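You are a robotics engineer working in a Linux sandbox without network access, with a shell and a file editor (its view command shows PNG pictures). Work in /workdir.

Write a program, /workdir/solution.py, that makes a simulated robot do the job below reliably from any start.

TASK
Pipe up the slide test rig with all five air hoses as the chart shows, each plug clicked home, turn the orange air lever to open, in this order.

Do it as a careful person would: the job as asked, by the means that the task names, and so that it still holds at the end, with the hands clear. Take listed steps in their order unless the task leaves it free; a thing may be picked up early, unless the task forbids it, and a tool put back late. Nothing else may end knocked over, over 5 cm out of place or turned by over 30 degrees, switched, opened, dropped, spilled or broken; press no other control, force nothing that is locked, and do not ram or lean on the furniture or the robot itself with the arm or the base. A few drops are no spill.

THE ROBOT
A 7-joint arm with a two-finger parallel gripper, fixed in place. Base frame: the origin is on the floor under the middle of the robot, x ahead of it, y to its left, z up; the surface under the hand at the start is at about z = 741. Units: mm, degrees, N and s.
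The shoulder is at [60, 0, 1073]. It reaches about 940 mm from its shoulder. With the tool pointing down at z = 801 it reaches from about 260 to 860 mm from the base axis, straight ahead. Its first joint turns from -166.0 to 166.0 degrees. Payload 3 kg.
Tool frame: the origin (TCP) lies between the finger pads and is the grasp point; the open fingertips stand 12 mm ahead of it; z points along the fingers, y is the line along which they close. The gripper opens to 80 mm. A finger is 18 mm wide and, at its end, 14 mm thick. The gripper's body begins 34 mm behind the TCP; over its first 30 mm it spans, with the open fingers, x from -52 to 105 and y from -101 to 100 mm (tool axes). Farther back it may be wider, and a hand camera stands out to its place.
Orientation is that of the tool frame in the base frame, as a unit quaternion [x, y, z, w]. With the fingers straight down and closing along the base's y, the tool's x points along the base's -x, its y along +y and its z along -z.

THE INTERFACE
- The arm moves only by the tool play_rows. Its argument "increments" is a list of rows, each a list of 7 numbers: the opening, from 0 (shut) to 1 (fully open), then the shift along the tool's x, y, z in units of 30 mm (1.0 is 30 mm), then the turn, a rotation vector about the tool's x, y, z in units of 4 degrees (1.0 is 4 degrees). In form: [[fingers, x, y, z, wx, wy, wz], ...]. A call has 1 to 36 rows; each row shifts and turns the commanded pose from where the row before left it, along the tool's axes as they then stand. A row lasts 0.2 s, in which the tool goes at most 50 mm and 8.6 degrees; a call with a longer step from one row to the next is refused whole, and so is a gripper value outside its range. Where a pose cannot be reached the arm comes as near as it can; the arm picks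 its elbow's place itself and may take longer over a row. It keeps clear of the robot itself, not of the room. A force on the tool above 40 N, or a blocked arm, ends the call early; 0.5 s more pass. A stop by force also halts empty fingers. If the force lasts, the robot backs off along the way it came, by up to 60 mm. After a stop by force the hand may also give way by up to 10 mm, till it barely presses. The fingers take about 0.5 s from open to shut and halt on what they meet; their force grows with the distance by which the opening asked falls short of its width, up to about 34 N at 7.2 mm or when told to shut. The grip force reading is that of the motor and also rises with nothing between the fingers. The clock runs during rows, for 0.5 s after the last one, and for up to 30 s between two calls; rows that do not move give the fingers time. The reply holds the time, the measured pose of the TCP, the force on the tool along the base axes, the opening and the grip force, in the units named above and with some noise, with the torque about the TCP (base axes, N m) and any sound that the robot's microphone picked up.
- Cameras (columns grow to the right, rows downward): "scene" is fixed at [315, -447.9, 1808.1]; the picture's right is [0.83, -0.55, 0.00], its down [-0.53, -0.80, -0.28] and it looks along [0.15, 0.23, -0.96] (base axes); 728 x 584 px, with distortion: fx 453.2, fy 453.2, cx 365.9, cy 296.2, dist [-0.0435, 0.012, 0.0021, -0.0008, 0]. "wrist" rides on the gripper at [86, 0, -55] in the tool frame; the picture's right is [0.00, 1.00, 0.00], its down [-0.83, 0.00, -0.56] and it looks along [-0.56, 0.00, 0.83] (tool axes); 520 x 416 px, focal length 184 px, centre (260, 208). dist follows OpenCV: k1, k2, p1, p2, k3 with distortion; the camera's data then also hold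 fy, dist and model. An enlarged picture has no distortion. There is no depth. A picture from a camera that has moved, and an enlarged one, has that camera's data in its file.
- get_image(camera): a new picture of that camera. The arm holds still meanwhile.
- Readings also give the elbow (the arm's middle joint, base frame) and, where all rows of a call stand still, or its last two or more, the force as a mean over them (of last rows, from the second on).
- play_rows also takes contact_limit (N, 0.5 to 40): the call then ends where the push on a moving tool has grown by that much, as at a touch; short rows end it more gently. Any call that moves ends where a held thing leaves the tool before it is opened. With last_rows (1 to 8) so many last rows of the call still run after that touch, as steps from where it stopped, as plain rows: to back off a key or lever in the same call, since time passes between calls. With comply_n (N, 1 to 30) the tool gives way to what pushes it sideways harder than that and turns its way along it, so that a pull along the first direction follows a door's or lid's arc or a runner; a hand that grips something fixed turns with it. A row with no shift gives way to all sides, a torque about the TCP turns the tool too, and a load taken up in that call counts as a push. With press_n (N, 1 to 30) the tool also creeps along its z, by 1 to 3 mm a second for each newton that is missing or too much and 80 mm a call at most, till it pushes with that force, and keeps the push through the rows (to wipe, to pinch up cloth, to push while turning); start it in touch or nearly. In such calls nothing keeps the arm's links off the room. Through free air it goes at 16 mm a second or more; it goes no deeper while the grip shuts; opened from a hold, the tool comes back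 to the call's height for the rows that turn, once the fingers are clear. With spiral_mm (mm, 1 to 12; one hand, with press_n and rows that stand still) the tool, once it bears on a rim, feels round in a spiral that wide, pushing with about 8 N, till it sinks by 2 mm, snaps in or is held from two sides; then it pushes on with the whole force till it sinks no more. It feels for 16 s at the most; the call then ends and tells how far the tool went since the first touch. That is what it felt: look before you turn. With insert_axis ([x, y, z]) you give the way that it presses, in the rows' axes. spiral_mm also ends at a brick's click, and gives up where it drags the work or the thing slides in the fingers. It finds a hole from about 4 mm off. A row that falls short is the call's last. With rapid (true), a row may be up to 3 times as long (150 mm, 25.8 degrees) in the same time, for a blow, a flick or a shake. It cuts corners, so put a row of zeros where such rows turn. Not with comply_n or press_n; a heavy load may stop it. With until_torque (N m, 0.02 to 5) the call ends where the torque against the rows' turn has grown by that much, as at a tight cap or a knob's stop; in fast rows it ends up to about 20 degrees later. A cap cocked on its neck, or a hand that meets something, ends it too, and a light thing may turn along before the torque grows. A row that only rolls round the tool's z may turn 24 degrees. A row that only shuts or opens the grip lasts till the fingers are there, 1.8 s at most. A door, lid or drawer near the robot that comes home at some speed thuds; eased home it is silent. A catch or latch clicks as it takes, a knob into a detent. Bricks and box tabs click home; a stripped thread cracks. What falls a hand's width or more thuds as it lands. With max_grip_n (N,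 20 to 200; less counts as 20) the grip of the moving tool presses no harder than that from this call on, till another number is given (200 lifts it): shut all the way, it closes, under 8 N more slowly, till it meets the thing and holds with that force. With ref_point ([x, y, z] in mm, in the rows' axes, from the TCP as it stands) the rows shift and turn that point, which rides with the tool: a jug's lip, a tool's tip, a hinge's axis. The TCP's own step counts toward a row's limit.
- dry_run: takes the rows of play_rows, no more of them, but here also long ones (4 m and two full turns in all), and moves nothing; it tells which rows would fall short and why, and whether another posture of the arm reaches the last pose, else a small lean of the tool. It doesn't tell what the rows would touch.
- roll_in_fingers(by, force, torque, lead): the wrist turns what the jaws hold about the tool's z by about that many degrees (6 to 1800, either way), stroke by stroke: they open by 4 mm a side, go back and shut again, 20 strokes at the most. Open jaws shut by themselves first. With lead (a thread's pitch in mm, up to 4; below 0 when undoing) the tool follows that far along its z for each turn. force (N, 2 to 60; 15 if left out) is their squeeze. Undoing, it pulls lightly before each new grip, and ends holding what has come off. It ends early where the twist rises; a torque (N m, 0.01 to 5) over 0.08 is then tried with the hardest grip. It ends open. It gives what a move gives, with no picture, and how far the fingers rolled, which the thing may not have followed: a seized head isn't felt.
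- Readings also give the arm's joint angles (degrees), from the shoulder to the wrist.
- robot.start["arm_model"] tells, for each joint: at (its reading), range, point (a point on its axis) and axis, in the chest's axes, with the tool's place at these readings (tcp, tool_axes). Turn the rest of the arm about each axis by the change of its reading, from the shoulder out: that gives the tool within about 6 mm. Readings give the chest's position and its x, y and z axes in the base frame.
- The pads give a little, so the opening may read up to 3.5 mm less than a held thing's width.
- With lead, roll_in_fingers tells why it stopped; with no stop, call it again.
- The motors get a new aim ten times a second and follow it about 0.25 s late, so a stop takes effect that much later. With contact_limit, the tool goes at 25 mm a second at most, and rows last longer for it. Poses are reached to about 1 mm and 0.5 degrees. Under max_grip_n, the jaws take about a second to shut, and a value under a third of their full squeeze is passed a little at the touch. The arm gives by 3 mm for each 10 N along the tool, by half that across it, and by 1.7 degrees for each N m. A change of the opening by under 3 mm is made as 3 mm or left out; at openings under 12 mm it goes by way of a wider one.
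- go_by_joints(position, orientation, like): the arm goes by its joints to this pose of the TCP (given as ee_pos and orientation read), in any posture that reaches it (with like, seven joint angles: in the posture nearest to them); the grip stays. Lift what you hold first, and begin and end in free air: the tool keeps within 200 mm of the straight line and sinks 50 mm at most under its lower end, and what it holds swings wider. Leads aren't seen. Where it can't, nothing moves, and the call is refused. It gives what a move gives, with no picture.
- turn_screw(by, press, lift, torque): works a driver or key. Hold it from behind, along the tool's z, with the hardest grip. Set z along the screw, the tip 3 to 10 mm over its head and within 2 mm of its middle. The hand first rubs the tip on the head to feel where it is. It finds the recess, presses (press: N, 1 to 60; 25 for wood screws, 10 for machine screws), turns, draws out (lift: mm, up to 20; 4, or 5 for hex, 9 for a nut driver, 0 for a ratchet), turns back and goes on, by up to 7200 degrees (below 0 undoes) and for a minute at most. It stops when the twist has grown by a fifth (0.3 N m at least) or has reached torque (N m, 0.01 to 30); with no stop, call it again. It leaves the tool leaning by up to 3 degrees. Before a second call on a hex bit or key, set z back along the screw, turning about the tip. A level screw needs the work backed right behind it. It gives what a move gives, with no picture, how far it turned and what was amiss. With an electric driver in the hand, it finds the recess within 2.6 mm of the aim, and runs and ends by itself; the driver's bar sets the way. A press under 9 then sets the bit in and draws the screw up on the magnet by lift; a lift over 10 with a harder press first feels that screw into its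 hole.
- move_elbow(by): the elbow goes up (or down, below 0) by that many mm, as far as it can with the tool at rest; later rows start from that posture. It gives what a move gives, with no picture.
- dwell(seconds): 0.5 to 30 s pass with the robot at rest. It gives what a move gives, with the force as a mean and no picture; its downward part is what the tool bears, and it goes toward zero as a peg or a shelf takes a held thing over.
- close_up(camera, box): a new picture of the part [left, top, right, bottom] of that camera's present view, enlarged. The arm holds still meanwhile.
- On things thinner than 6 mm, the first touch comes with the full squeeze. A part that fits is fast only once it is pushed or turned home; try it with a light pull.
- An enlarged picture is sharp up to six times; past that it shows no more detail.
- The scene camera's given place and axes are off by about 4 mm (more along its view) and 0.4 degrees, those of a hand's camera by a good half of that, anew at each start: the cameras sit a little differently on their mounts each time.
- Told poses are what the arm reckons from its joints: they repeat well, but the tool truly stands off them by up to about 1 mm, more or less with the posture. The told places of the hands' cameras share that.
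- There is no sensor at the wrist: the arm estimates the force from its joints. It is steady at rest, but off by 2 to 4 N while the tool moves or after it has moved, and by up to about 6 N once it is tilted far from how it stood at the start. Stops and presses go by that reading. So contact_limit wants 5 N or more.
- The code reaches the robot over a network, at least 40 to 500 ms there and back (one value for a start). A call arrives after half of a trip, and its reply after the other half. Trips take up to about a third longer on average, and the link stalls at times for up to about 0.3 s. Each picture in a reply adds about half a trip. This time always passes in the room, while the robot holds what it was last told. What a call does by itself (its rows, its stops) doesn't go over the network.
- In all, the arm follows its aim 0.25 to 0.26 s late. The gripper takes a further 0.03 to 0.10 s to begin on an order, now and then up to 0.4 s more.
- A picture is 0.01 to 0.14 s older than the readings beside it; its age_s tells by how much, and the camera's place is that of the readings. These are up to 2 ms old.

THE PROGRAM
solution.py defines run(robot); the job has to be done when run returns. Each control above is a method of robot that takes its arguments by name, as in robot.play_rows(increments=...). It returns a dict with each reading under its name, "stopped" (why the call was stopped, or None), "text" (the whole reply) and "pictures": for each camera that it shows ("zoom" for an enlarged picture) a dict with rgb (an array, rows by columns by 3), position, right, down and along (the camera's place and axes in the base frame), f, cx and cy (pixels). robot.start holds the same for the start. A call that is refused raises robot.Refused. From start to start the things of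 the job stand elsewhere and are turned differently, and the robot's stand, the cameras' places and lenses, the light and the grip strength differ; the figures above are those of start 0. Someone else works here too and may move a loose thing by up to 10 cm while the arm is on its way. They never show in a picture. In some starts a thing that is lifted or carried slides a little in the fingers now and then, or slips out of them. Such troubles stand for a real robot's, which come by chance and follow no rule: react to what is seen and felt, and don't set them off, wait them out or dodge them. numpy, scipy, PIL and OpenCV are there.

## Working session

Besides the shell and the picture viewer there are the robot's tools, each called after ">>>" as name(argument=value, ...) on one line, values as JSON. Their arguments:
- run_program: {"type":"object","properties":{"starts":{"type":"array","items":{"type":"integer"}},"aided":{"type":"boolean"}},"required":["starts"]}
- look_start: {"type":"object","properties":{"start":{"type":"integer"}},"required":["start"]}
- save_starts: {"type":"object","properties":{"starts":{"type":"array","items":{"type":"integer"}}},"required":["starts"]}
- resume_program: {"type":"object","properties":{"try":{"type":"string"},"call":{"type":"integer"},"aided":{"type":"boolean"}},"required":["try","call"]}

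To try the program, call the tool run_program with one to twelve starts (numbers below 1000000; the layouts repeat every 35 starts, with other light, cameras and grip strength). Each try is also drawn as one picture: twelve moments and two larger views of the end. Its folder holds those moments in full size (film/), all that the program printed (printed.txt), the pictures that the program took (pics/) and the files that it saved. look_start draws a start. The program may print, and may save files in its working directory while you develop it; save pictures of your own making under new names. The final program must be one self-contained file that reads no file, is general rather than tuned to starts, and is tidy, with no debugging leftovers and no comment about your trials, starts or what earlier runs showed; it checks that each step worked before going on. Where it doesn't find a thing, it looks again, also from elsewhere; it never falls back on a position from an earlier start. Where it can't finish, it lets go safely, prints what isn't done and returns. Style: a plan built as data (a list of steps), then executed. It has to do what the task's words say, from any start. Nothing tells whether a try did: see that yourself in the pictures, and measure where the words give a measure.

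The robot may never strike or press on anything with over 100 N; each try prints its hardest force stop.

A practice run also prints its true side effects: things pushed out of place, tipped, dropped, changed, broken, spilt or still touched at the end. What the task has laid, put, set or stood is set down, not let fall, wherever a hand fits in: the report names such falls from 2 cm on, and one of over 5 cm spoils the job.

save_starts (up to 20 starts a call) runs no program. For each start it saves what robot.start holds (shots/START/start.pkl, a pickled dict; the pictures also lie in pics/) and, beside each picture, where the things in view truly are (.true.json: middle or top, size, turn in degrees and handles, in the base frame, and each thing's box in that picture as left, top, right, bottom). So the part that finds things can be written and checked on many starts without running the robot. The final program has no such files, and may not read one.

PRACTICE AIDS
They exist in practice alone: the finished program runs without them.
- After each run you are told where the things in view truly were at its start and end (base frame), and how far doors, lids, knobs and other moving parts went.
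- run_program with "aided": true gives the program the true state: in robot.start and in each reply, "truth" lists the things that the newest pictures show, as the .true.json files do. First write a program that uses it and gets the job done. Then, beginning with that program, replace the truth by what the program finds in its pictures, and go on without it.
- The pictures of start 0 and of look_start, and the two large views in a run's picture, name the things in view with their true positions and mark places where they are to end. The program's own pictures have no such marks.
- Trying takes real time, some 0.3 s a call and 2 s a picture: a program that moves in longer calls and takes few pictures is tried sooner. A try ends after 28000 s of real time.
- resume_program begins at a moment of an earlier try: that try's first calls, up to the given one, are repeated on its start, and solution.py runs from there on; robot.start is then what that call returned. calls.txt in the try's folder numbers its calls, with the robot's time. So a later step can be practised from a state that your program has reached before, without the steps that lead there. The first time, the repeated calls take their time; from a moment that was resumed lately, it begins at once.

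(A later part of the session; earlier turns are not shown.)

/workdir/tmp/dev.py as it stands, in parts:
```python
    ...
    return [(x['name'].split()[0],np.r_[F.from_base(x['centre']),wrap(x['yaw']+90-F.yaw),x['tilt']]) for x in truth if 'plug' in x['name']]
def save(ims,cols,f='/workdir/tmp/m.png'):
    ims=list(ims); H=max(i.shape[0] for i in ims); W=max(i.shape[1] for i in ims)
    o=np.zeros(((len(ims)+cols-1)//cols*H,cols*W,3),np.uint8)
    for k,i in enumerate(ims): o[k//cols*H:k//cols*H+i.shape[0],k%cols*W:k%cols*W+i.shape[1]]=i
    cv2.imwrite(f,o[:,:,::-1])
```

>>> run_program(starts=[6,11,1,10,22,31,8,24], aided=true)

```text
start 6: the program ran to its end; ended at 459 s after 254 calls; force stops 0; side effects: none; picture: runs/016_start6/film.png
truly, at the start (base frame, mm): red air hose middle [288.0, -57.0, 739.0]; red hose plug middle [324.0, -231.0, 748.0], turned -159.0 degrees; red hose plug middle [365.0, -215.0, 748.0], turned -159.0 degrees; yellow air hose middle [390.0, 15.0, 744.0]; yellow hose plug middle [441.0, -113.0, 748.0], turned -149.0 degrees; yellow hose plug middle [479.0, -90.0, 748.0], turned -149.0 degrees; blue air hose middle [482.0, 107.0, 745.0]; blue hose plug middle [474.0, 4.0, 748.0], turned -172.0 degrees; blue hose plug middle [518.0, 10.0, 748.0], turned -172.0 degrees; yellow air hose middle [473.0, -379.0, 744.0]; yellow hose plug middle [456.0, -243.0, 748.0], turned -2.0 degrees; yellow hose plug middle [500.0, -244.0, 748.0], turned -2.0 degrees; blue air hose middle [526.0, -473.0, 745.0]; blue hose plug middle [510.0, -371.0, 748.0], turned -4.0 degrees; blue hose plug middle [554.0, -374.0, 748.0], turned -4.0 degrees; orange air lever middle [636.0, 104.0, 836.0], turned to 0.0 degrees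 (shut 0.0, open 90.0)
truly, at the end (base frame, mm): red air hose middle [445.0, -43.0, 755.0]; red hose plug middle [597.0, -210.0, 783.0], turned -92.0 degrees; red hose plug middle [597.0, 140.0, 782.0], turned -90.0 degrees; yellow air hose middle [472.0, -69.0, 758.0]; yellow hose plug middle [597.0, -175.0, 782.0], turned -90.0 degrees; yellow hose plug middle [596.0, 40.0, 783.0], turned -89.0 degrees; blue air hose middle [501.0, -80.0, 762.0]; blue hose plug middle [597.0, -140.0, 782.0], turned -90.0 degrees; blue hose plug middle [597.0, -40.0, 782.0], turned -89.0 degrees; yellow air hose middle [491.0, -360.0, 763.0]; yellow hose plug middle [597.0, -245.0, 782.0], turned -90.0 degrees; yellow hose plug middle [597.0, -460.0, 782.0], turned -90.0 degrees; blue air hose middle [518.0, -364.0, 770.0]; blue hose plug middle [597.0, -280.0, 782.0], turned -90.0 degrees; blue hose plug middle [597.0, -380.0, 783.0], turned 84.0 degrees; orange air lever middle [599.0, 140.0, 836.0], turned to 90.0 degrees (shut 0.0, open 90.0)
truly, parts that move: orange air lever turns from 0 (shut) to 90 (open) degrees: 0 at the start, 0 to 90 on the way, 90 at the end
[459s c254] !! All five hoses are plugged in and the air lever is open. | surveys 18 tugs 2 setbacks 2 pops 0 lay 3

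start 11: the program ran to its end; ended at 460 s after 277 calls; force stops 0; side effects: none; picture: runs/016_start11/film.png
truly, at the start (base frame, mm): red air hose middle [338.0, 301.0, 744.0]; red hose plug middle [430.0, 157.0, 748.0], turned -153.0 degrees; red hose plug middle [469.0, 177.0, 748.0], turned -153.0 degrees; yellow air hose middle [252.0, 485.0, 744.0]; yellow hose plug middle [324.0, 368.0, 748.0], turned -139.0 degrees; yellow hose plug middle [357.0, 397.0, 748.0], turned -139.0 degrees; blue air hose middle [360.0, 491.0, 745.0]; blue hose plug middle [429.0, 413.0, 748.0], turned -127.0 degrees; blue hose plug middle [455.0, 449.0, 748.0], turned -127.0 degrees; yellow air hose middle [578.0, 247.0, 745.0]; yellow hose plug middle [537.0, 324.0, 748.0], turned 84.0 degrees; yellow hose plug middle [541.0, 368.0, 748.0], turned 84.0 degrees; blue air hose middle [645.0, 197.0, 744.0]; blue hose plug middle [558.0, 253.0, 749.0], turned 45.0 degrees; blue hose plug middle [590.0, 284.0, 748.0], turned 45.0 degrees; orange air lever middle [412.0, 629.0, 836.0], turned to 0.0 degrees (shut 0.0, open 90.0)
truly, at the end (base frame, mm): red air hose middle [393.0, 404.0, 758.0]; red hose plug middle [606.0, 379.0, 783.0], turned -45.0 degrees; red hose plug middle [358.0, 627.0, 782.0], turned -46.0 degrees; yellow air hose middle [423.0, 388.0, 757.0]; yellow hose plug middle [581.0, 404.0, 783.0], turned -45.0 degrees; yellow hose plug middle [429.0, 556.0, 782.0], turned -45.0 degrees; blue air hose middle [452.0, 396.0, 763.0]; blue hose plug middle [556.0, 429.0, 782.0], turned -45.0 degrees; blue hose plug middle [485.0, 500.0, 783.0], turned -44.0 degrees; yellow air hose middle [615.0, 219.0, 754.0]; yellow hose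 plug middle [630.0, 355.0, 782.0], turned -45.0 degrees; yellow hose plug middle [782.0, 203.0, 782.0], turned -45.0 degrees; blue air hose middle [616.0, 234.0, 763.0]; blue hose plug middle [655.0, 330.0, 782.0], turned -45.0 degrees; blue hose plug middle [726.0, 259.0, 782.0], turned -45.0 degrees; orange air lever middle [360.0, 629.0, 836.0], turned to 90.0 degrees (shut 0.0, open 90.0)
truly, parts that move: orange air lever turns from 0 (shut) to 90 (open) degrees: 0 at the start, 0 to 90 on the way, 90 at the end
[460s c277] !! All five hoses are plugged in and the air lever is open. | surveys 20 tugs 6 setbacks 4 pops 0 lay 1

start 1: the program ran to its end; ended at 463 s after 290 calls; force stops 0; side effects: none; picture: runs/016_start1/film.png
truly, at the start (base frame, mm): red air hose middle [369.0, -241.0, 744.0]; red hose plug middle [351.0, -418.0, 748.0], turned -179.0 degrees; red hose plug middle [395.0, -416.0, 748.0], turned -179.0 degrees; yellow air hose middle [396.0, -42.0, 744.0]; yellow hose plug middle [432.0, -171.0, 748.0], turned -170.0 degrees; yellow hose plug middle [448.0, -169.0, 748.0], turned -162.0 degrees; blue air hose middle [488.0, 151.0, 744.0]; blue hose plug middle [501.0, 48.0, 748.0], turned -161.0 degrees; blue hose plug middle [542.0, 62.0, 748.0], turned -161.0 degrees; yellow air hose middle [468.0, -459.0, 744.0]; yellow hose plug middle [413.0, -333.0, 748.0], turned 13.0 degrees; yellow hose plug middle [454.0, -323.0, 748.0], turned 10.0 degrees; blue air hose middle [522.0, -488.0, 747.0]; blue hose plug middle [534.0, -387.0, 748.0], turned -17.0 degrees; blue hose plug middle [577.0, -399.0, 746.0], turned -23.0 degrees; orange air lever middle [636.0, 54.0, 836.0], turned to 0.0 degrees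 (shut 0.0, open 90.0)
truly, at the end (base frame, mm): red air hose middle [469.0, -120.0, 759.0]; red hose plug middle [597.0, -260.0, 782.0], turned -90.0 degrees; red hose plug middle [597.0, 90.0, 782.0], turned -90.0 degrees; yellow air hose middle [483.0, -98.0, 762.0]; yellow hose plug middle [597.0, -225.0, 782.0], turned 91.0 degrees; yellow hose plug middle [597.0, -10.0, 782.0], turned -91.0 degrees; blue air hose middle [499.0, -140.0, 764.0]; blue hose plug middle [596.0, -190.0, 782.0], turned -89.0 degrees; blue hose plug middle [596.0, -90.0, 783.0], turned -90.0 degrees; yellow air hose middle [497.0, -401.0, 757.0]; yellow hose plug middle [596.0, -295.0, 783.0], turned -91.0 degrees; yellow hose plug middle [596.0, -510.0, 782.0], turned -90.0 degrees; blue air hose middle [500.0, -385.0, 764.0]; blue hose plug middle [596.0, -330.0, 782.0], turned -89.0 degrees; blue hose plug middle [596.0, -430.0, 783.0], turned -91.0 degrees; orange air lever middle [600.0, 90.0, 836.0], turned to 90.0 degrees (shut 0.0, open 90.0)
truly, parts that move: orange air lever turns from 0 (shut) to 90 (open) degrees: 0 at the start, 0 to 90 on the way, 90 at the end
[463s c290] !! All five hoses are plugged in and the air lever is open. | surveys 22 tugs 6 setbacks 4 pops 0 lay 2

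start 10: the program ran to its end; ended at 490 s after 262 calls; force stops 0; side effects: none; picture: runs/016_start10/film.png
truly, at the start (base frame, mm): red air hose middle [364.0, -172.0, 744.0]; red hose plug middle [390.0, -348.0, 748.0], turned -164.0 degrees; red hose plug middle [433.0, -336.0, 748.0], turned -164.0 degrees; yellow air hose middle [422.0, -34.0, 744.0]; yellow hose plug middle [450.0, -169.0, 748.0], turned -159.0 degrees; yellow hose plug middle [491.0, -153.0, 748.0], turned -159.0 degrees; blue air hose middle [572.0, 79.0, 744.0]; blue hose plug middle [516.0, 1.0, 748.0], turned 142.0 degrees; blue hose plug middle [550.0, -26.0, 748.0], turned 142.0 degrees; yellow air hose middle [455.0, -364.0, 747.0]; yellow hose plug middle [475.0, -244.0, 748.0], turned 7.0 degrees; yellow hose plug middle [518.0, -239.0, 748.0], turned 7.0 degrees; blue air hose middle [576.0, -406.0, 744.0]; blue hose plug middle [525.0, -325.0, 748.0], turned 33.0 degrees; blue hose plug middle [561.0, -302.0, 748.0], turned 33.0 degrees; orange air lever middle [636.0, 104.0, 836.0], turned to 0.0 degrees (shut 0.0, open 90.0)
truly, at the end (base frame, mm): red air hose middle [505.0, -10.0, 755.0]; red hose plug middle [596.0, -210.0, 783.0], turned -91.0 degrees; red hose plug middle [597.0, 140.0, 782.0], turned -90.0 degrees; yellow air hose middle [482.0, -61.0, 755.0]; yellow hose plug middle [596.0, -175.0, 782.0], turned -90.0 degrees; yellow hose plug middle [596.0, 40.0, 783.0], turned -90.0 degrees; blue air hose middle [524.0, -112.0, 764.0]; blue hose plug middle [596.0, -140.0, 783.0], turned -89.0 degrees; blue hose plug middle [597.0, -40.0, 782.0], turned -89.0 degrees; yellow air hose middle [479.0, -370.0, 760.0]; yellow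 hose plug middle [597.0, -245.0, 782.0], turned -90.0 degrees; yellow hose plug middle [597.0, -460.0, 782.0], turned -91.0 degrees; blue air hose middle [500.0, -326.0, 764.0]; blue hose plug middle [596.0, -280.0, 783.0], turned -91.0 degrees; blue hose plug middle [597.0, -380.0, 782.0], turned -90.0 degrees; orange air lever middle [600.0, 140.0, 836.0], turned to 90.0 degrees (shut 0.0, open 90.0)
truly, parts that move: orange air lever turns from 0 (shut) to 90 (open) degrees: 0 at the start, 0 to 90 on the way, 90 at the end
[490s c262] !! All five hoses are plugged in and the air lever is open. | surveys 21 tugs 9 setbacks 5 pops 0 lay 0

start 22: the program ran to its end; ended at 441 s after 287 calls; force stops 0; side effects: none; picture: runs/016_start22/film.png
truly, at the start (base frame, mm): red air hose middle [275.0, 387.0, 744.0]; red hose plug middle [403.0, 264.0, 748.0], turned -127.0 degrees; red hose plug middle [430.0, 299.0, 748.0], turned -127.0 degrees; yellow air hose middle [309.0, 437.0, 745.0]; yellow hose plug middle [421.0, 365.0, 748.0], turned -124.0 degrees; yellow hose plug middle [445.0, 402.0, 748.0], turned -124.0 degrees; blue air hose middle [228.0, 585.0, 745.0]; blue hose plug middle [290.0, 503.0, 748.0], turned -130.0 degrees; blue hose plug middle [319.0, 537.0, 748.0], turned -131.0 degrees; yellow air hose middle [585.0, 128.0, 744.0]; yellow hose plug middle [493.0, 204.0, 748.0], turned 71.0 degrees; yellow hose plug middle [507.0, 245.0, 748.0], turned 71.0 degrees; blue air hose middle [691.0, 153.0, 744.0]; blue hose plug middle [591.0, 178.0, 748.0], turned 64.0 degrees; blue hose plug middle [610.0, 218.0, 748.0], turned 64.0 degrees; orange air lever middle [341.0, 629.0, 836.0], turned to 0.0 degrees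 (shut 0.0, open 90.0)
truly, at the end (base frame, mm): red air hose middle [282.0, 461.0, 759.0]; red hose plug middle [535.0, 379.0, 782.0], turned -45.0 degrees; red hose plug middle [288.0, 627.0, 782.0], turned 134.0 degrees; yellow air hose middle [430.0, 423.0, 778.0]; yellow hose plug middle [510.0, 404.0, 782.0], turned -46.0 degrees; yellow hose plug middle [358.0, 555.0, 783.0], turned -42.0 degrees; blue air hose middle [375.0, 403.0, 766.0]; blue hose plug middle [485.0, 429.0, 783.0], turned -46.0 degrees; blue hose plug middle [415.0, 500.0, 782.0], turned -45.0 degrees; yellow air hose middle [566.0, 269.0, 773.0]; yellow hose plug middle [560.0, 355.0, 782.0], turned -45.0 degrees; yellow hose plug middle [711.0, 203.0, 782.0], turned -48.0 degrees; blue air hose middle [549.0, 229.0, 763.0]; blue hose plug middle [584.0, 330.0, 782.0], turned -45.0 degrees; blue hose plug middle [655.0, 259.0, 782.0], turned -45.0 degrees; orange air lever middle [290.0, 629.0, 836.0], turned to 90.0 degrees (shut 0.0, open 90.0)
truly, parts that move: orange air lever turns from 0 (shut) to 90 (open) degrees: 0 at the start, 0 to 90 on the way, 90 at the end
[441s c287] !! All five hoses are plugged in and the air lever is open. | surveys 22 tugs 8 setbacks 4 pops 1 lay 2

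start 31: the program ran to its end; ended at 392 s after 213 calls; force stops 0; side effects: none; picture: runs/016_start31/film.png
truly, at the start (base frame, mm): red air hose middle [392.0, 322.0, 744.0]; red hose plug middle [506.0, 185.0, 748.0], turned -133.0 degrees; red hose plug middle [536.0, 217.0, 748.0], turned -133.0 degrees; yellow air hose middle [400.0, 521.0, 744.0]; yellow hose plug middle [392.0, 384.0, 748.0], turned -174.0 degrees; yellow hose plug middle [436.0, 388.0, 748.0], turned -174.0 degrees; blue air hose middle [502.0, 457.0, 745.0]; blue hose plug middle [521.0, 355.0, 748.0], turned -158.0 degrees; blue hose plug middle [562.0, 372.0, 748.0], turned -158.0 degrees; yellow air hose middle [685.0, 181.0, 745.0]; yellow hose plug middle [626.0, 306.0, 748.0], turned 22.0 degrees; yellow hose plug middle [668.0, 317.0, 748.0], turned 16.0 degrees; blue air hose middle [691.0, 102.0, 745.0]; blue hose plug middle [603.0, 162.0, 748.0], turned 44.0 degrees; blue hose plug middle [625.0, 169.0, 749.0], turned 63.0 degrees; orange air lever middle [483.0, 629.0, 836.0], turned to 0.0 degrees (shut 0.0, open 90.0)
truly, at the end (base frame, mm): red air hose middle [450.0, 410.0, 752.0]; red hose plug middle [677.0, 379.0, 782.0], turned -45.0 degrees; red hose plug middle [429.0, 627.0, 782.0], turned -45.0 degrees; yellow air hose middle [506.0, 415.0, 756.0]; yellow hose plug middle [652.0, 404.0, 783.0], turned -46.0 degrees; yellow hose plug middle [500.0, 556.0, 782.0], turned -45.0 degrees; blue air hose middle [515.0, 414.0, 771.0]; blue hose plug middle [627.0, 429.0, 782.0], turned -45.0 degrees; blue hose plug middle [556.0, 500.0, 782.0], turned 135.0 degrees; yellow air hose middle [692.0, 195.0, 756.0]; yellow hose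 plug middle [701.0, 355.0, 782.0], turned -45.0 degrees; yellow hose plug middle [853.0, 203.0, 782.0], turned -45.0 degrees; blue air hose middle [712.0, 214.0, 764.0]; blue hose plug middle [726.0, 330.0, 783.0], turned -44.0 degrees; blue hose plug middle [797.0, 259.0, 782.0], turned -45.0 degrees; orange air lever middle [431.0, 629.0, 836.0], turned to 90.0 degrees (shut 0.0, open 90.0)
truly, parts that move: orange air lever turns from 0 (shut) to 90 (open) degrees: 0 at the start, 0 to 90 on the way, 90 at the end
[392s c213] !! All five hoses are plugged in and the air lever is open. | surveys 14 tugs 3 setbacks 0 pops 0 lay 0

start 8: the program ran to its end; ended at 400 s after 224 calls; force stops 0; side effects: none; picture: runs/016_start8/film.png
truly, at the start (base frame, mm): red air hose middle [483.0, 171.0, 744.0]; red hose plug middle [625.0, 63.0, 748.0], turned -120.0 degrees; red hose plug middle [647.0, 101.0, 748.0], turned -120.0 degrees; yellow air hose middle [517.0, 495.0, 744.0]; yellow hose plug middle [574.0, 370.0, 748.0], turned -147.0 degrees; yellow hose plug middle [611.0, 394.0, 748.0], turned -147.0 degrees; blue air hose middle [334.0, 638.0, 744.0]; blue hose plug middle [394.0, 553.0, 748.0], turned -133.0 degrees; blue hose plug middle [423.0, 585.0, 748.0], turned -133.0 degrees; yellow air hose middle [680.0, 134.0, 744.0]; yellow hose plug middle [593.0, 242.0, 748.0], turned 30.0 degrees; yellow hose plug middle [631.0, 263.0, 748.0], turned 30.0 degrees; blue air hose middle [728.0, 215.0, 745.0]; blue hose plug middle [660.0, 293.0, 748.0], turned 29.0 degrees; blue hose plug middle [699.0, 314.0, 748.0], turned 29.0 degrees; orange air lever middle [483.0, 629.0, 836.0], turned to 0.0 degrees (shut 0.0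, open 90.0)
truly, at the end (base frame, mm): red air hose middle [471.0, 387.0, 753.0]; red hose plug middle [676.0, 379.0, 782.0], turned -45.0 degrees; red hose plug middle [429.0, 627.0, 782.0], turned -45.0 degrees; yellow air hose middle [486.0, 398.0, 756.0]; yellow hose plug middle [652.0, 404.0, 782.0], turned -45.0 degrees; yellow hose plug middle [500.0, 556.0, 783.0], turned -44.0 degrees; blue air hose middle [511.0, 425.0, 771.0]; blue hose plug middle [627.0, 429.0, 783.0], turned -45.0 degrees; blue hose plug middle [556.0, 500.0, 782.0], turned -44.0 degrees; yellow air hose middle [718.0, 197.0, 760.0]; yellow hose plug middle [701.0, 355.0, 782.0], turned -45.0 degrees; yellow hose plug middle [853.0, 203.0, 782.0], turned -45.0 degrees; blue air hose middle [713.0, 230.0, 766.0]; blue hose plug middle [726.0, 330.0, 782.0], turned -45.0 degrees; blue hose plug middle [796.0, 259.0, 783.0], turned -48.0 degrees; orange air lever middle [431.0, 629.0, 836.0], turned to 90.0 degrees (shut 0.0, open 90.0)
truly, parts that move: orange air lever turns from 0 (shut) to 90 (open) degrees: 0 at the start, 0 to 90 on the way, 90 at the end
[400s c224] !! All five hoses are plugged in and the air lever is open. | surveys 15 tugs 4 setbacks 0 pops 0 lay 0

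start 24: the program ran to its end; ended at 571 s after 342 calls; force stops 2, the hardest at 40 N; side effects: none; picture: runs/016_start24/film.png
truly, at the start (base frame, mm): red air hose middle [443.0, 189.0, 744.0]; red hose plug middle [489.0, 17.0, 748.0], turned -158.0 degrees; red hose plug middle [530.0, 34.0, 748.0], turned -158.0 degrees; yellow air hose middle [423.0, 370.0, 744.0]; yellow hose plug middle [504.0, 258.0, 748.0], turned -135.0 degrees; yellow hose plug middle [535.0, 289.0, 748.0], turned -135.0 degrees; blue air hose middle [390.0, 478.0, 745.0]; blue hose plug middle [412.0, 381.0, 748.0], turned -162.0 degrees; blue hose plug middle [454.0, 394.0, 748.0], turned -162.0 degrees; yellow air hose middle [526.0, 74.0, 744.0]; yellow hose plug middle [449.0, 189.0, 748.0], turned 25.0 degrees; yellow hose plug middle [488.0, 207.0, 748.0], turned 25.0 degrees; blue air hose middle [672.0, 183.0, 744.0]; blue hose plug middle [581.0, 231.0, 748.0], turned 50.0 degrees; blue hose plug middle [610.0, 265.0, 747.0], turned 50.0 degrees; orange air lever middle [412.0, 558.0, 836.0], turned to 0.0 degrees (shut 0.0, open 90.0)
truly, at the end (base frame, mm): red air hose middle [417.0, 345.0, 769.0]; red hose plug middle [606.0, 309.0, 783.0], turned -45.0 degrees; red hose plug middle [358.0, 556.0, 782.0], turned -44.0 degrees; yellow air hose middle [402.0, 363.0, 759.0]; yellow hose plug middle [581.0, 334.0, 782.0], turned -45.0 degrees; yellow hose plug middle [429.0, 485.0, 783.0], turned -44.0 degrees; blue air hose middle [453.0, 389.0, 771.0]; blue hose plug middle [555.0, 358.0, 783.0], turned -47.0 degrees; blue hose plug middle [486.0, 429.0, 782.0], turned 135.0 degrees; yellow air hose middle [614.0, 127.0, 757.0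]; yellow hose plug middle [631.0, 284.0, 782.0], turned -45.0 degrees; yellow hose plug middle [783.0, 132.0, 782.0], turned -45.0 degrees; blue air hose middle [627.0, 165.0, 770.0]; blue hose plug middle [655.0, 259.0, 782.0], turned -46.0 degrees; blue hose plug middle [726.0, 188.0, 783.0], turned 153.0 degrees; orange air lever middle [360.0, 558.0, 836.0], turned to 90.0 degrees (shut 0.0, open 90.0)
truly, parts that move: orange air lever turns from 0 (shut) to 90 (open) degrees: 0 at the start, 0 to 90 on the way, 90 at the end
[571s c342] !! All five hoses are plugged in and the air lever is open. | surveys 26 tugs 13 setbacks 5 pops 1 lay 0
```

```bash
cd /workdir; cat > tmp/brief.sh <<'E'
#!/bin/bash
# compact view of a run's log
grep -v "sight\|push True\|swing\|frame\|hose not whole" /workdir/runs/$1/log.txt | sed -E 's/ j \[.*//; s/ +/ /g; s/\[ /[/g; s/(A2|A4|B2|B4|P|AIR|SHUT [AB]|OPEN [AB])\(-1[1234]\),?//g; s/\.[0-9]?([] ])/\1/g; s/stopped in row//; s/the force on the tool//' | cut -c1-${2:-150}
E
chmod +x tmp/brief.sh; for s in 6 11 1 10 22 24; do echo == $s; grep -h "!!\|pop\|stopped\|push False\|LAY\|RESEAT\|dry" runs/016_start$s/log.txt | cut -c1-130; done
```

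```text
== 6
[152s c85]   LAY READY
[242s c135] !! A2 - SHUT A: the hand cannot get there
[251s c140] !! A2 - SHUT A: the hand cannot get there
[319s c178]   LAY READY
[368s c206]   LAY READY
[459s c254] !! All five hoses are plugged in and the air lever is open.
== 11
[295s c178]   LAY READY
[345s c207] !! P - AIR: the red plug is not to be seen properly in the jaws
[369s c222] !! P - AIR: the red plug is not to be seen properly in the jaws
[384s c231] !! P - AIR: the hand cannot get there
[393s c236] !! P - AIR: the hand cannot get there
[460s c277] !! All five hoses are plugged in and the air lever is open.
== 1
[98s c60] !! A4 - OPEN A: the hand cannot get there
[110s c68]     play_rows stopped in row 6: the force on the tool changed by as much as was aske [] F [-0.4, -0.5, 1.3]
[148s c90] !! A4 - OPEN A: the yellow plug is not where it was expected
[158s c95] !! A4 - OPEN A: the hand cannot get there
[165s c100] !! A4 - OPEN A: the yellow plug is not where it was expected
[177s c108]     play_rows stopped in row 5: the force on the tool changed by as much as was aske [] F [0.0, -0.8, 2.8]
[219s c135]     play_rows stopped in row 7: the force on the tool changed by as much as was aske [] F [0.4, -0.6, 0.7]
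[248s c154]   LAY READY
[381s c242]   LAY READY
[463s c290] !! All five hoses are plugged in and the air lever is open.
== 10
[64s c36]     play_rows stopped in row 7: the force on the tool changed by as much as was aske [] F [0.7, -0.7, 1.0]
[163s c90] !! B2 - SHUT B: the blue hose offers no hold
[167s c93] !! B2 - SHUT B: the blue hose offers no hold
[172s c96] !! B2 - SHUT B: the blue hose offers no hold
[176s c99] !! B2 - SHUT B: the blue hose offers no hold
[191s c107]     play_rows stopped in row 7: the force on the tool changed by as much as was aske [] F [0.8, 0.4, -1.5]
[250s c137]     play_rows stopped in row 3: the force on the tool changed by as much as was aske [] F [-1.0, 1.7, 1.8]
[370s c203] !! P - AIR: the red plug is not where it was expected
[388s c211]     play_rows stopped in row 6: the force on the tool changed by as much as was aske [] F [-0.2, 0.4, 0.9]
[490s c262] !! All five hoses are plugged in and the air lever is open.
== 22
[235s c156]   LAY READY
[240s c158]     play_rows stopped in row 5: the force on the tool changed by as much as was aske [] F [-0.4, -0.8, 2.0]
[307s c203] !! P - AIR: the hand cannot get there
[317s c208] !! P - AIR: the red hose is no longer where it was
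[325s c213] !! P - AIR: the red hose is no longer where it was
[334s c218] !! P - AIR: the hand cannot get there
[360s c234] RESEAT P
[369s c238]     play_rows None ['heard: pop'] F [1.1, 0.7, 0.6]
[392s c255]   LAY READY
[441s c287] !! All five hoses are plugged in and the air lever is open.
== 24
[32s c20]     play_rows stopped in row 7: the force on the tool changed by as much as was aske [] F [-0.3, 0.8, 1.9]
[150s c87] !! A4 - OPEN A: the hand cannot get there
[164s c96]     play_rows stopped in row 1: the force on the tool passed its limit at 40 N (the  [] F [-0.1, 0.1, 1.3]
[168s c99]     play_rows None ['heard: pop'] F [0.7, 0.5, 2.9]
[185s c110]     play_rows stopped in row 1: the force on the tool passed its limit at 40 N (the  [] F [0.9, 1.8, 4.2]
[295s c177] !! B2 - SHUT B: the hand cannot get there
[349s c210] !! B2 - SHUT B: the jaws are not cleanly on the blue hose
[362s c217] !! B2 - SHUT B: the hand cannot get there
[450s c269] !! A2 - SHUT A: the jaws are not cleanly on the blue hose
[571s c342] !! All five hoses are plugged in and the air lever is open.
```

View /workdir/runs/016_start24/surveys.png

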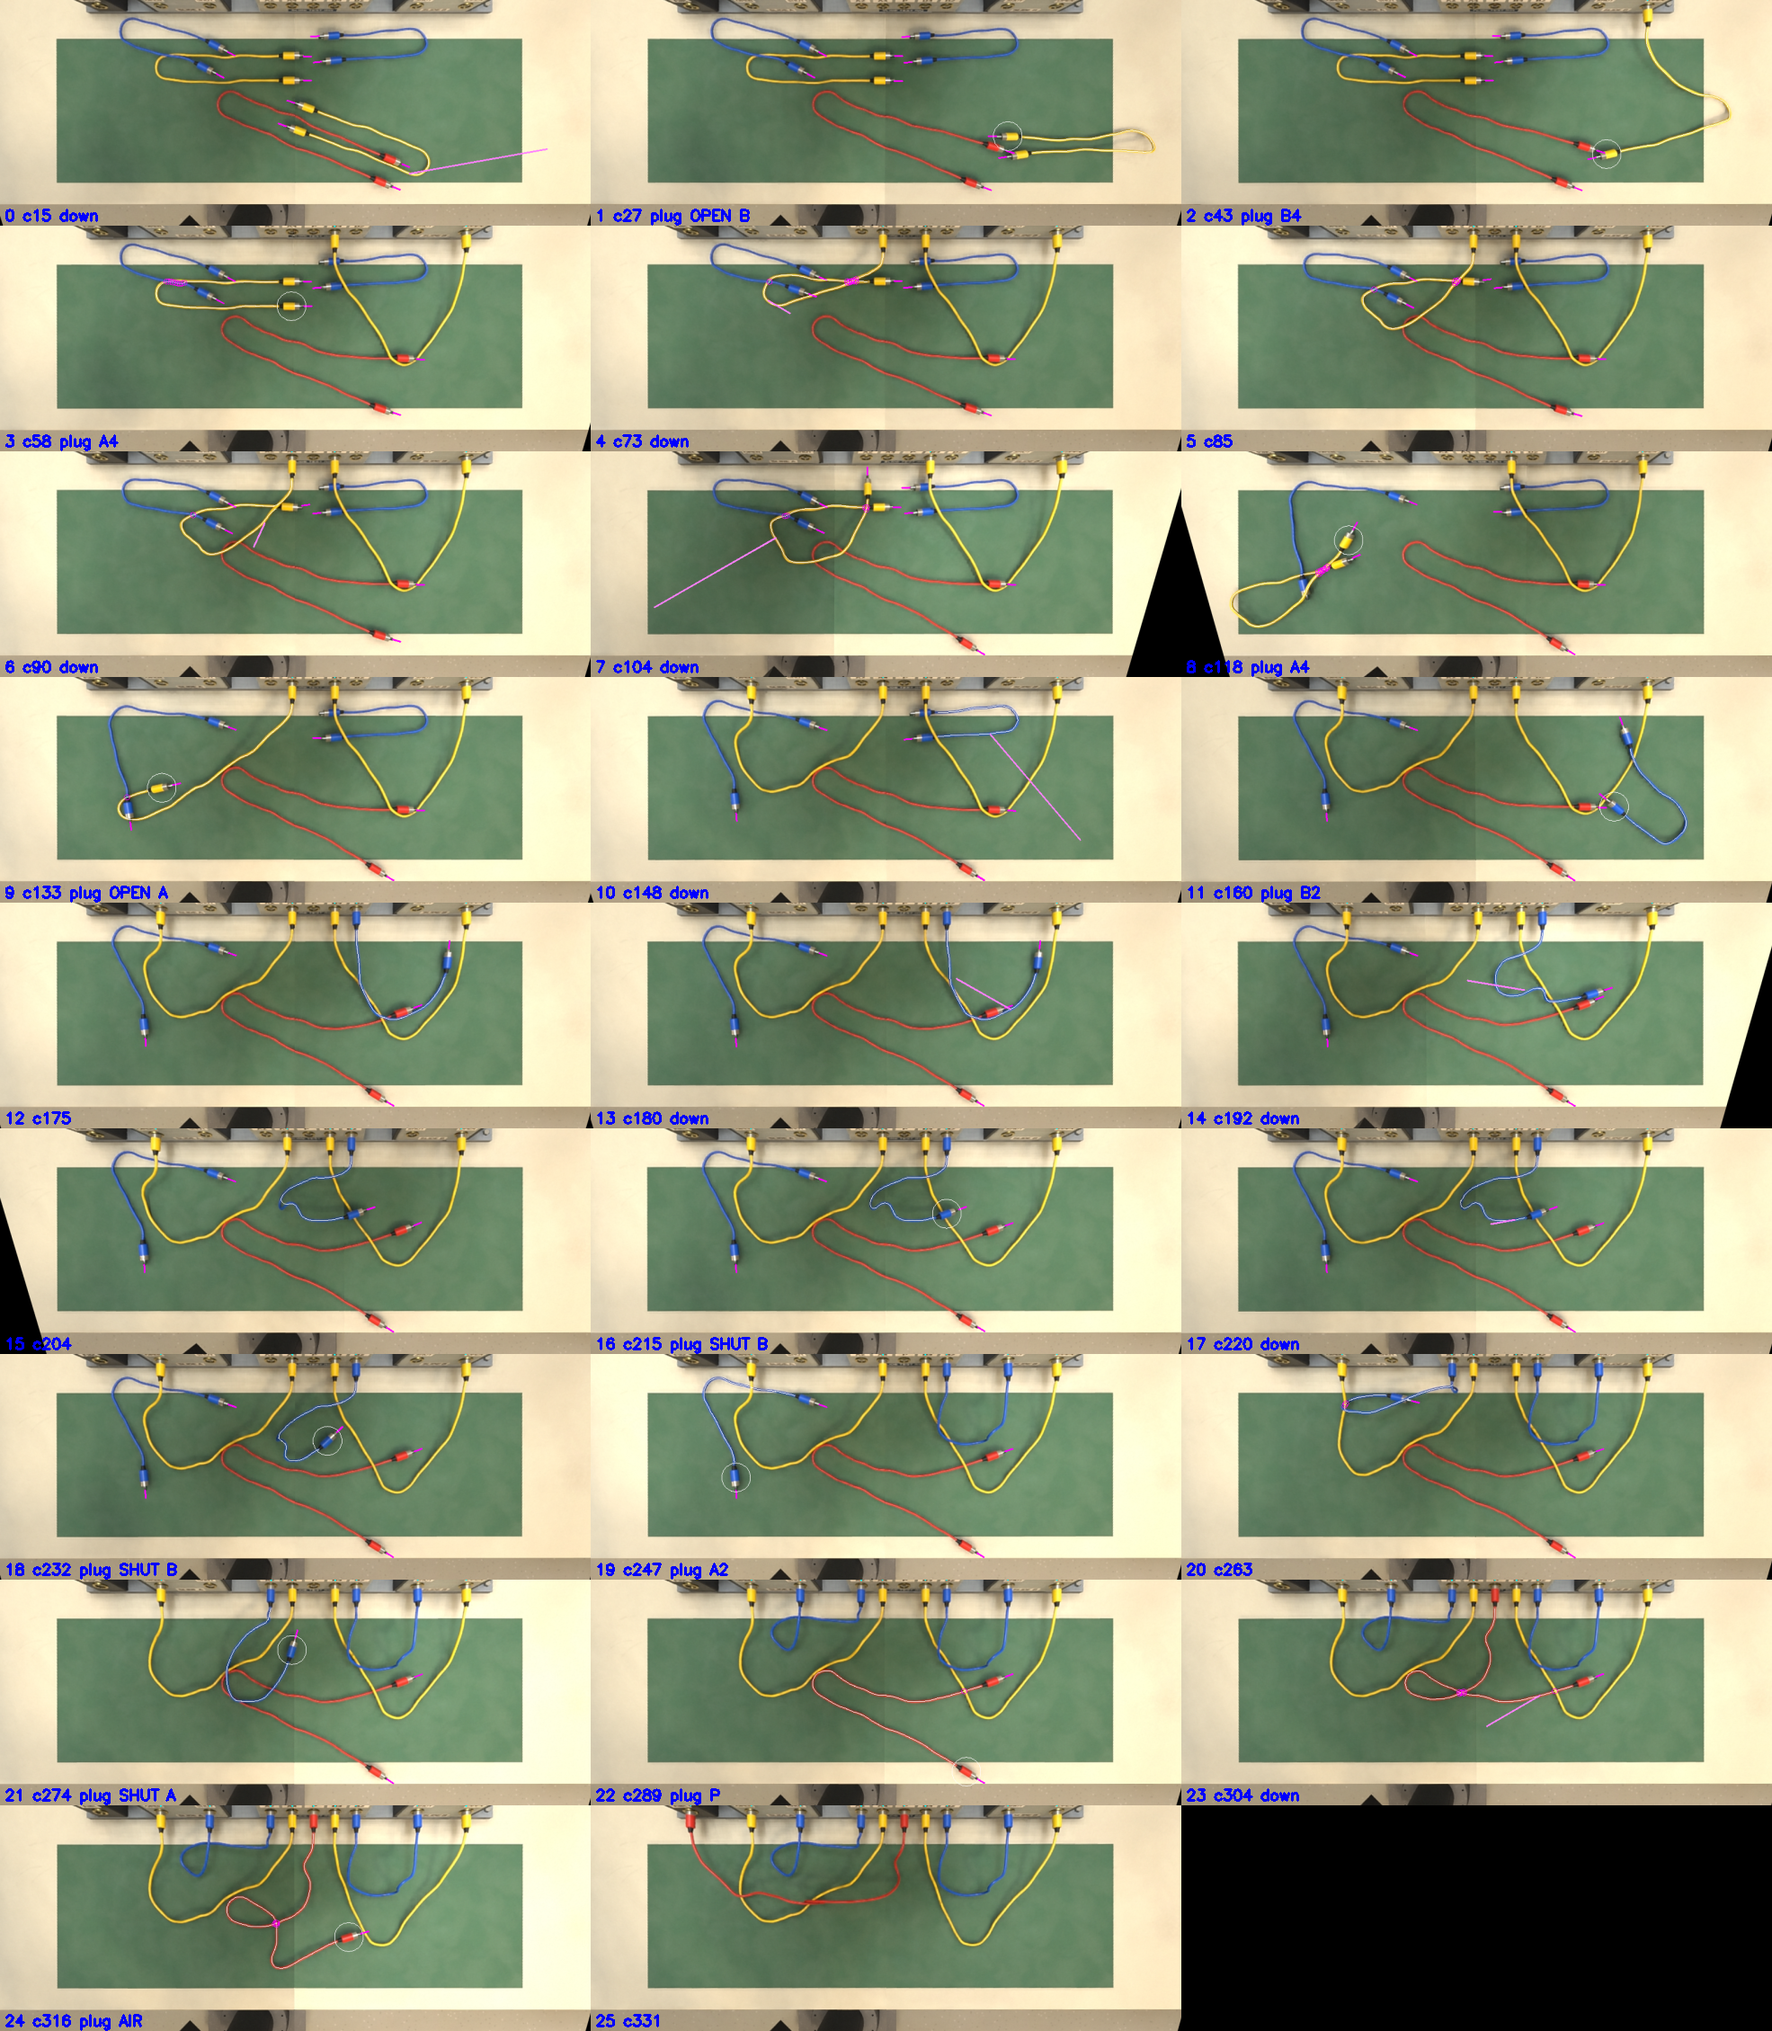

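```bash
cd /workdir; cat > tmp/sv.py <<'E'
import sys,cv2,numpy as np
ims=[]
for a in sys.argv[1:]:
    run,ns=a.split(':'); im=cv2.imread(f'/workdir/runs/{run}/surveys.png'); W=im.shape[1]//3; H=251
    for n in ns.split(','):
        r=list(map(int,n.split('-'))); 
        for k in range(r[0],r[-1]+1):
            t=im[k//3*H:k//3*H+H,k%3*W:k%3*W+W].copy()
            if t.shape[0]<H: continue
            cv2.putText(t,run.split('start')[1],(W-50,H-6),0,0.6,(0,0,0),2); ims.append(t)
ims+=[ims[0]*0]*(-len(ims)%3)
cv2.imwrite('/workdir/tmp/m.png',np.vstack([np.hstack(ims[k:k+3]) for k in range(0,len(ims),3)]))
E
python3 tmp/sv.py 016_start10:5,6,10,11,12,13 016_start22:12-20 016_start11:12-17; tmp/brief.sh 016_start22 | sed -n '/survey 12/,$p'; grep -A30 "survey 12" runs/016_start11/log.txt | grep -v survey | cut -c1-140 | head -24
```

```text
[284s c189] survey 12 b: y: r:(-162 218 -72)
[284s c189] TUG red
[295s c195] took cost 0 [-173 266 753 -83 0 ] open 17 dz 0 w 2.2
[295s c195] set down [-196 305 760 -72 0 ]
[303s c201] survey 13 b: y: r:(-176 258 -55)
[303s c201] TUG red
[307s c203] !! P - AIR: the hand cannot get there
[311s c206] survey 14 b: y: r:(-176 258 -54)
[311s c206] TUG red
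[317s c208] !! P - AIR: the red hose is no longer where it was
[319s c211] survey 15 b: y: r:(-176 258 -56)
[319s c211] TUG red
[325s c213] !! P - AIR: the red hose is no longer where it was
[329s c216] survey 16 b: y: r:(-176 258 -54)
[329s c216] TUG red
[334s c218] !! P - AIR: the hand cannot get there
[338s c221] survey 17 b: y: r:(-176 258 -54)
[338s c221] TUG red
[349s c227] took cost 0 [-204 313 753 -55 0 ] open 26 dz 0 w 3.1
[349s c227] set down [-238 341 760 -68 0 ]
[360s c234] survey 18 b: y: r:P(-15),(-193 289 -16)
[360s c234] RESEAT P
[369s c238] play_rows None ['heard: pop'] F [1.1, 0.7, 0]
[380s c247] survey 19 b: y: r:(-191 287 -8)
[380s c247] PLUG red AIR [-191 286 -8] cost 1 [-192 287 757 21 20 ] False
[389s c253] took cost 1 [-192 286 757 20 20 ] open 33 dz 0 w 11.8
[392s c255] LAY READY
[392s c255] set down [-101 348 759 15 20 ]
[400s c261] survey 20 b: y: r:(-98 349 21)
[400s c261] PLUG red AIR [-98 349 20] cost 1 [-104 347 757 20 20 ] False
[410s c267] took cost 0 [-104 345 757 22 20 ] open 21 dz 0 w 11.3
[422s c276] survey 21 b: y: r:
[426s c278] lever 3.0
[439s c286] lever 89.5
[441s c287] !! All five hoses are plugged in and the air lever is open.
[441s c287] END real 623 cpu 53
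[306s c184] PLUG red P [-297.8  -33.1 -104.1] cost 0.3 [-296.1  -26.3  756.2 -104.1    5. ] False
[318s c190]   took cost 0.3 [-296.1  -27.4  756.2 -104.6    5. ] open 21 dz -0.6 w 11.7 j [ 31.  22.  -9. 153. -19.   5. 102.]
[322s c192]   sight [ 8.1 -0.5 -8.6 -0.3  2.4] tilt 5 bore [-0.3 -0. ] w 11.7
[329s c196]   push True -5:[-6.5 -0.2 -0.2  1. ] 8:[  1.9  -0.5 -17.9   5.3]
[332s c199] PLUG red AIR [-88.2 352.  -12.7] cost 1.4 [-98.  354.2 757.6 -12.7  17. ] False
[343s c205]   took cost 0.0 [-96.9 348.5 757.9  -0.3  20. ] open 21 dz -0.4 w 12.1 j [ 58.  40.   4. 116. -61.   9.  75.]
[345s c207] !! P - AIR: the red plug is not to be seen properly in the jaws
[355s c214] PLUG red AIR [-89.1 354.6 -17.4] cost 1.6 [-95.8 356.7 757.6 -17.4  17. ] False
[367s c220]   took cost 0.2 [-97.7 351.5 757.6  -7.7  17. ] open 21 dz 0.3 w 12.1 j [ 57.  40.   8. 115. -53.  15.  75.]
[369s c222] !! P - AIR: the red plug is not to be seen properly in the jaws
[379s c229] TUG red
[384s c231] !! P - AIR: the hand cannot get there
[387s c234] TUG red
[393s c236] !! P - AIR: the hand cannot get there
[396s c239] TUG red
[407s c245]   took cost 0.1 [-127.5  326.8  753.9  -56.2    0. ] open 17 dz 0.7 w 2.7 j [ 51.  38.  14. 118. -20.  26.  91.]
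[407s c245]   set down [-210.7  257.   760.2  -47.9    0. ]
[416s c251] PLUG red AIR [-173.3  298.3   -3.6] cost 0.2 [-180.3  298.7  757.9   -3.6   20. ] False
[426s c257]   took cost 0.2 [-179.5  296.9  757.6   -5.9   17. ] open 21 dz -0.1 w 11.7 j [ 63.  32.  -5. 131. -68.   4.  88.]
[429s c259]   sight [ 6.6 -0.3 -9.3  0.2  0.7] tilt 17 bore [-0.3 -0.1] w 11.7
[436s c263]   push True -5:[-7.7 -0.5 -7.4  2.5] 8:[ -0.7  -1.  -23.7   4.7]
[443s c268] lever 5.0
[457s c276] lever 89.0
```

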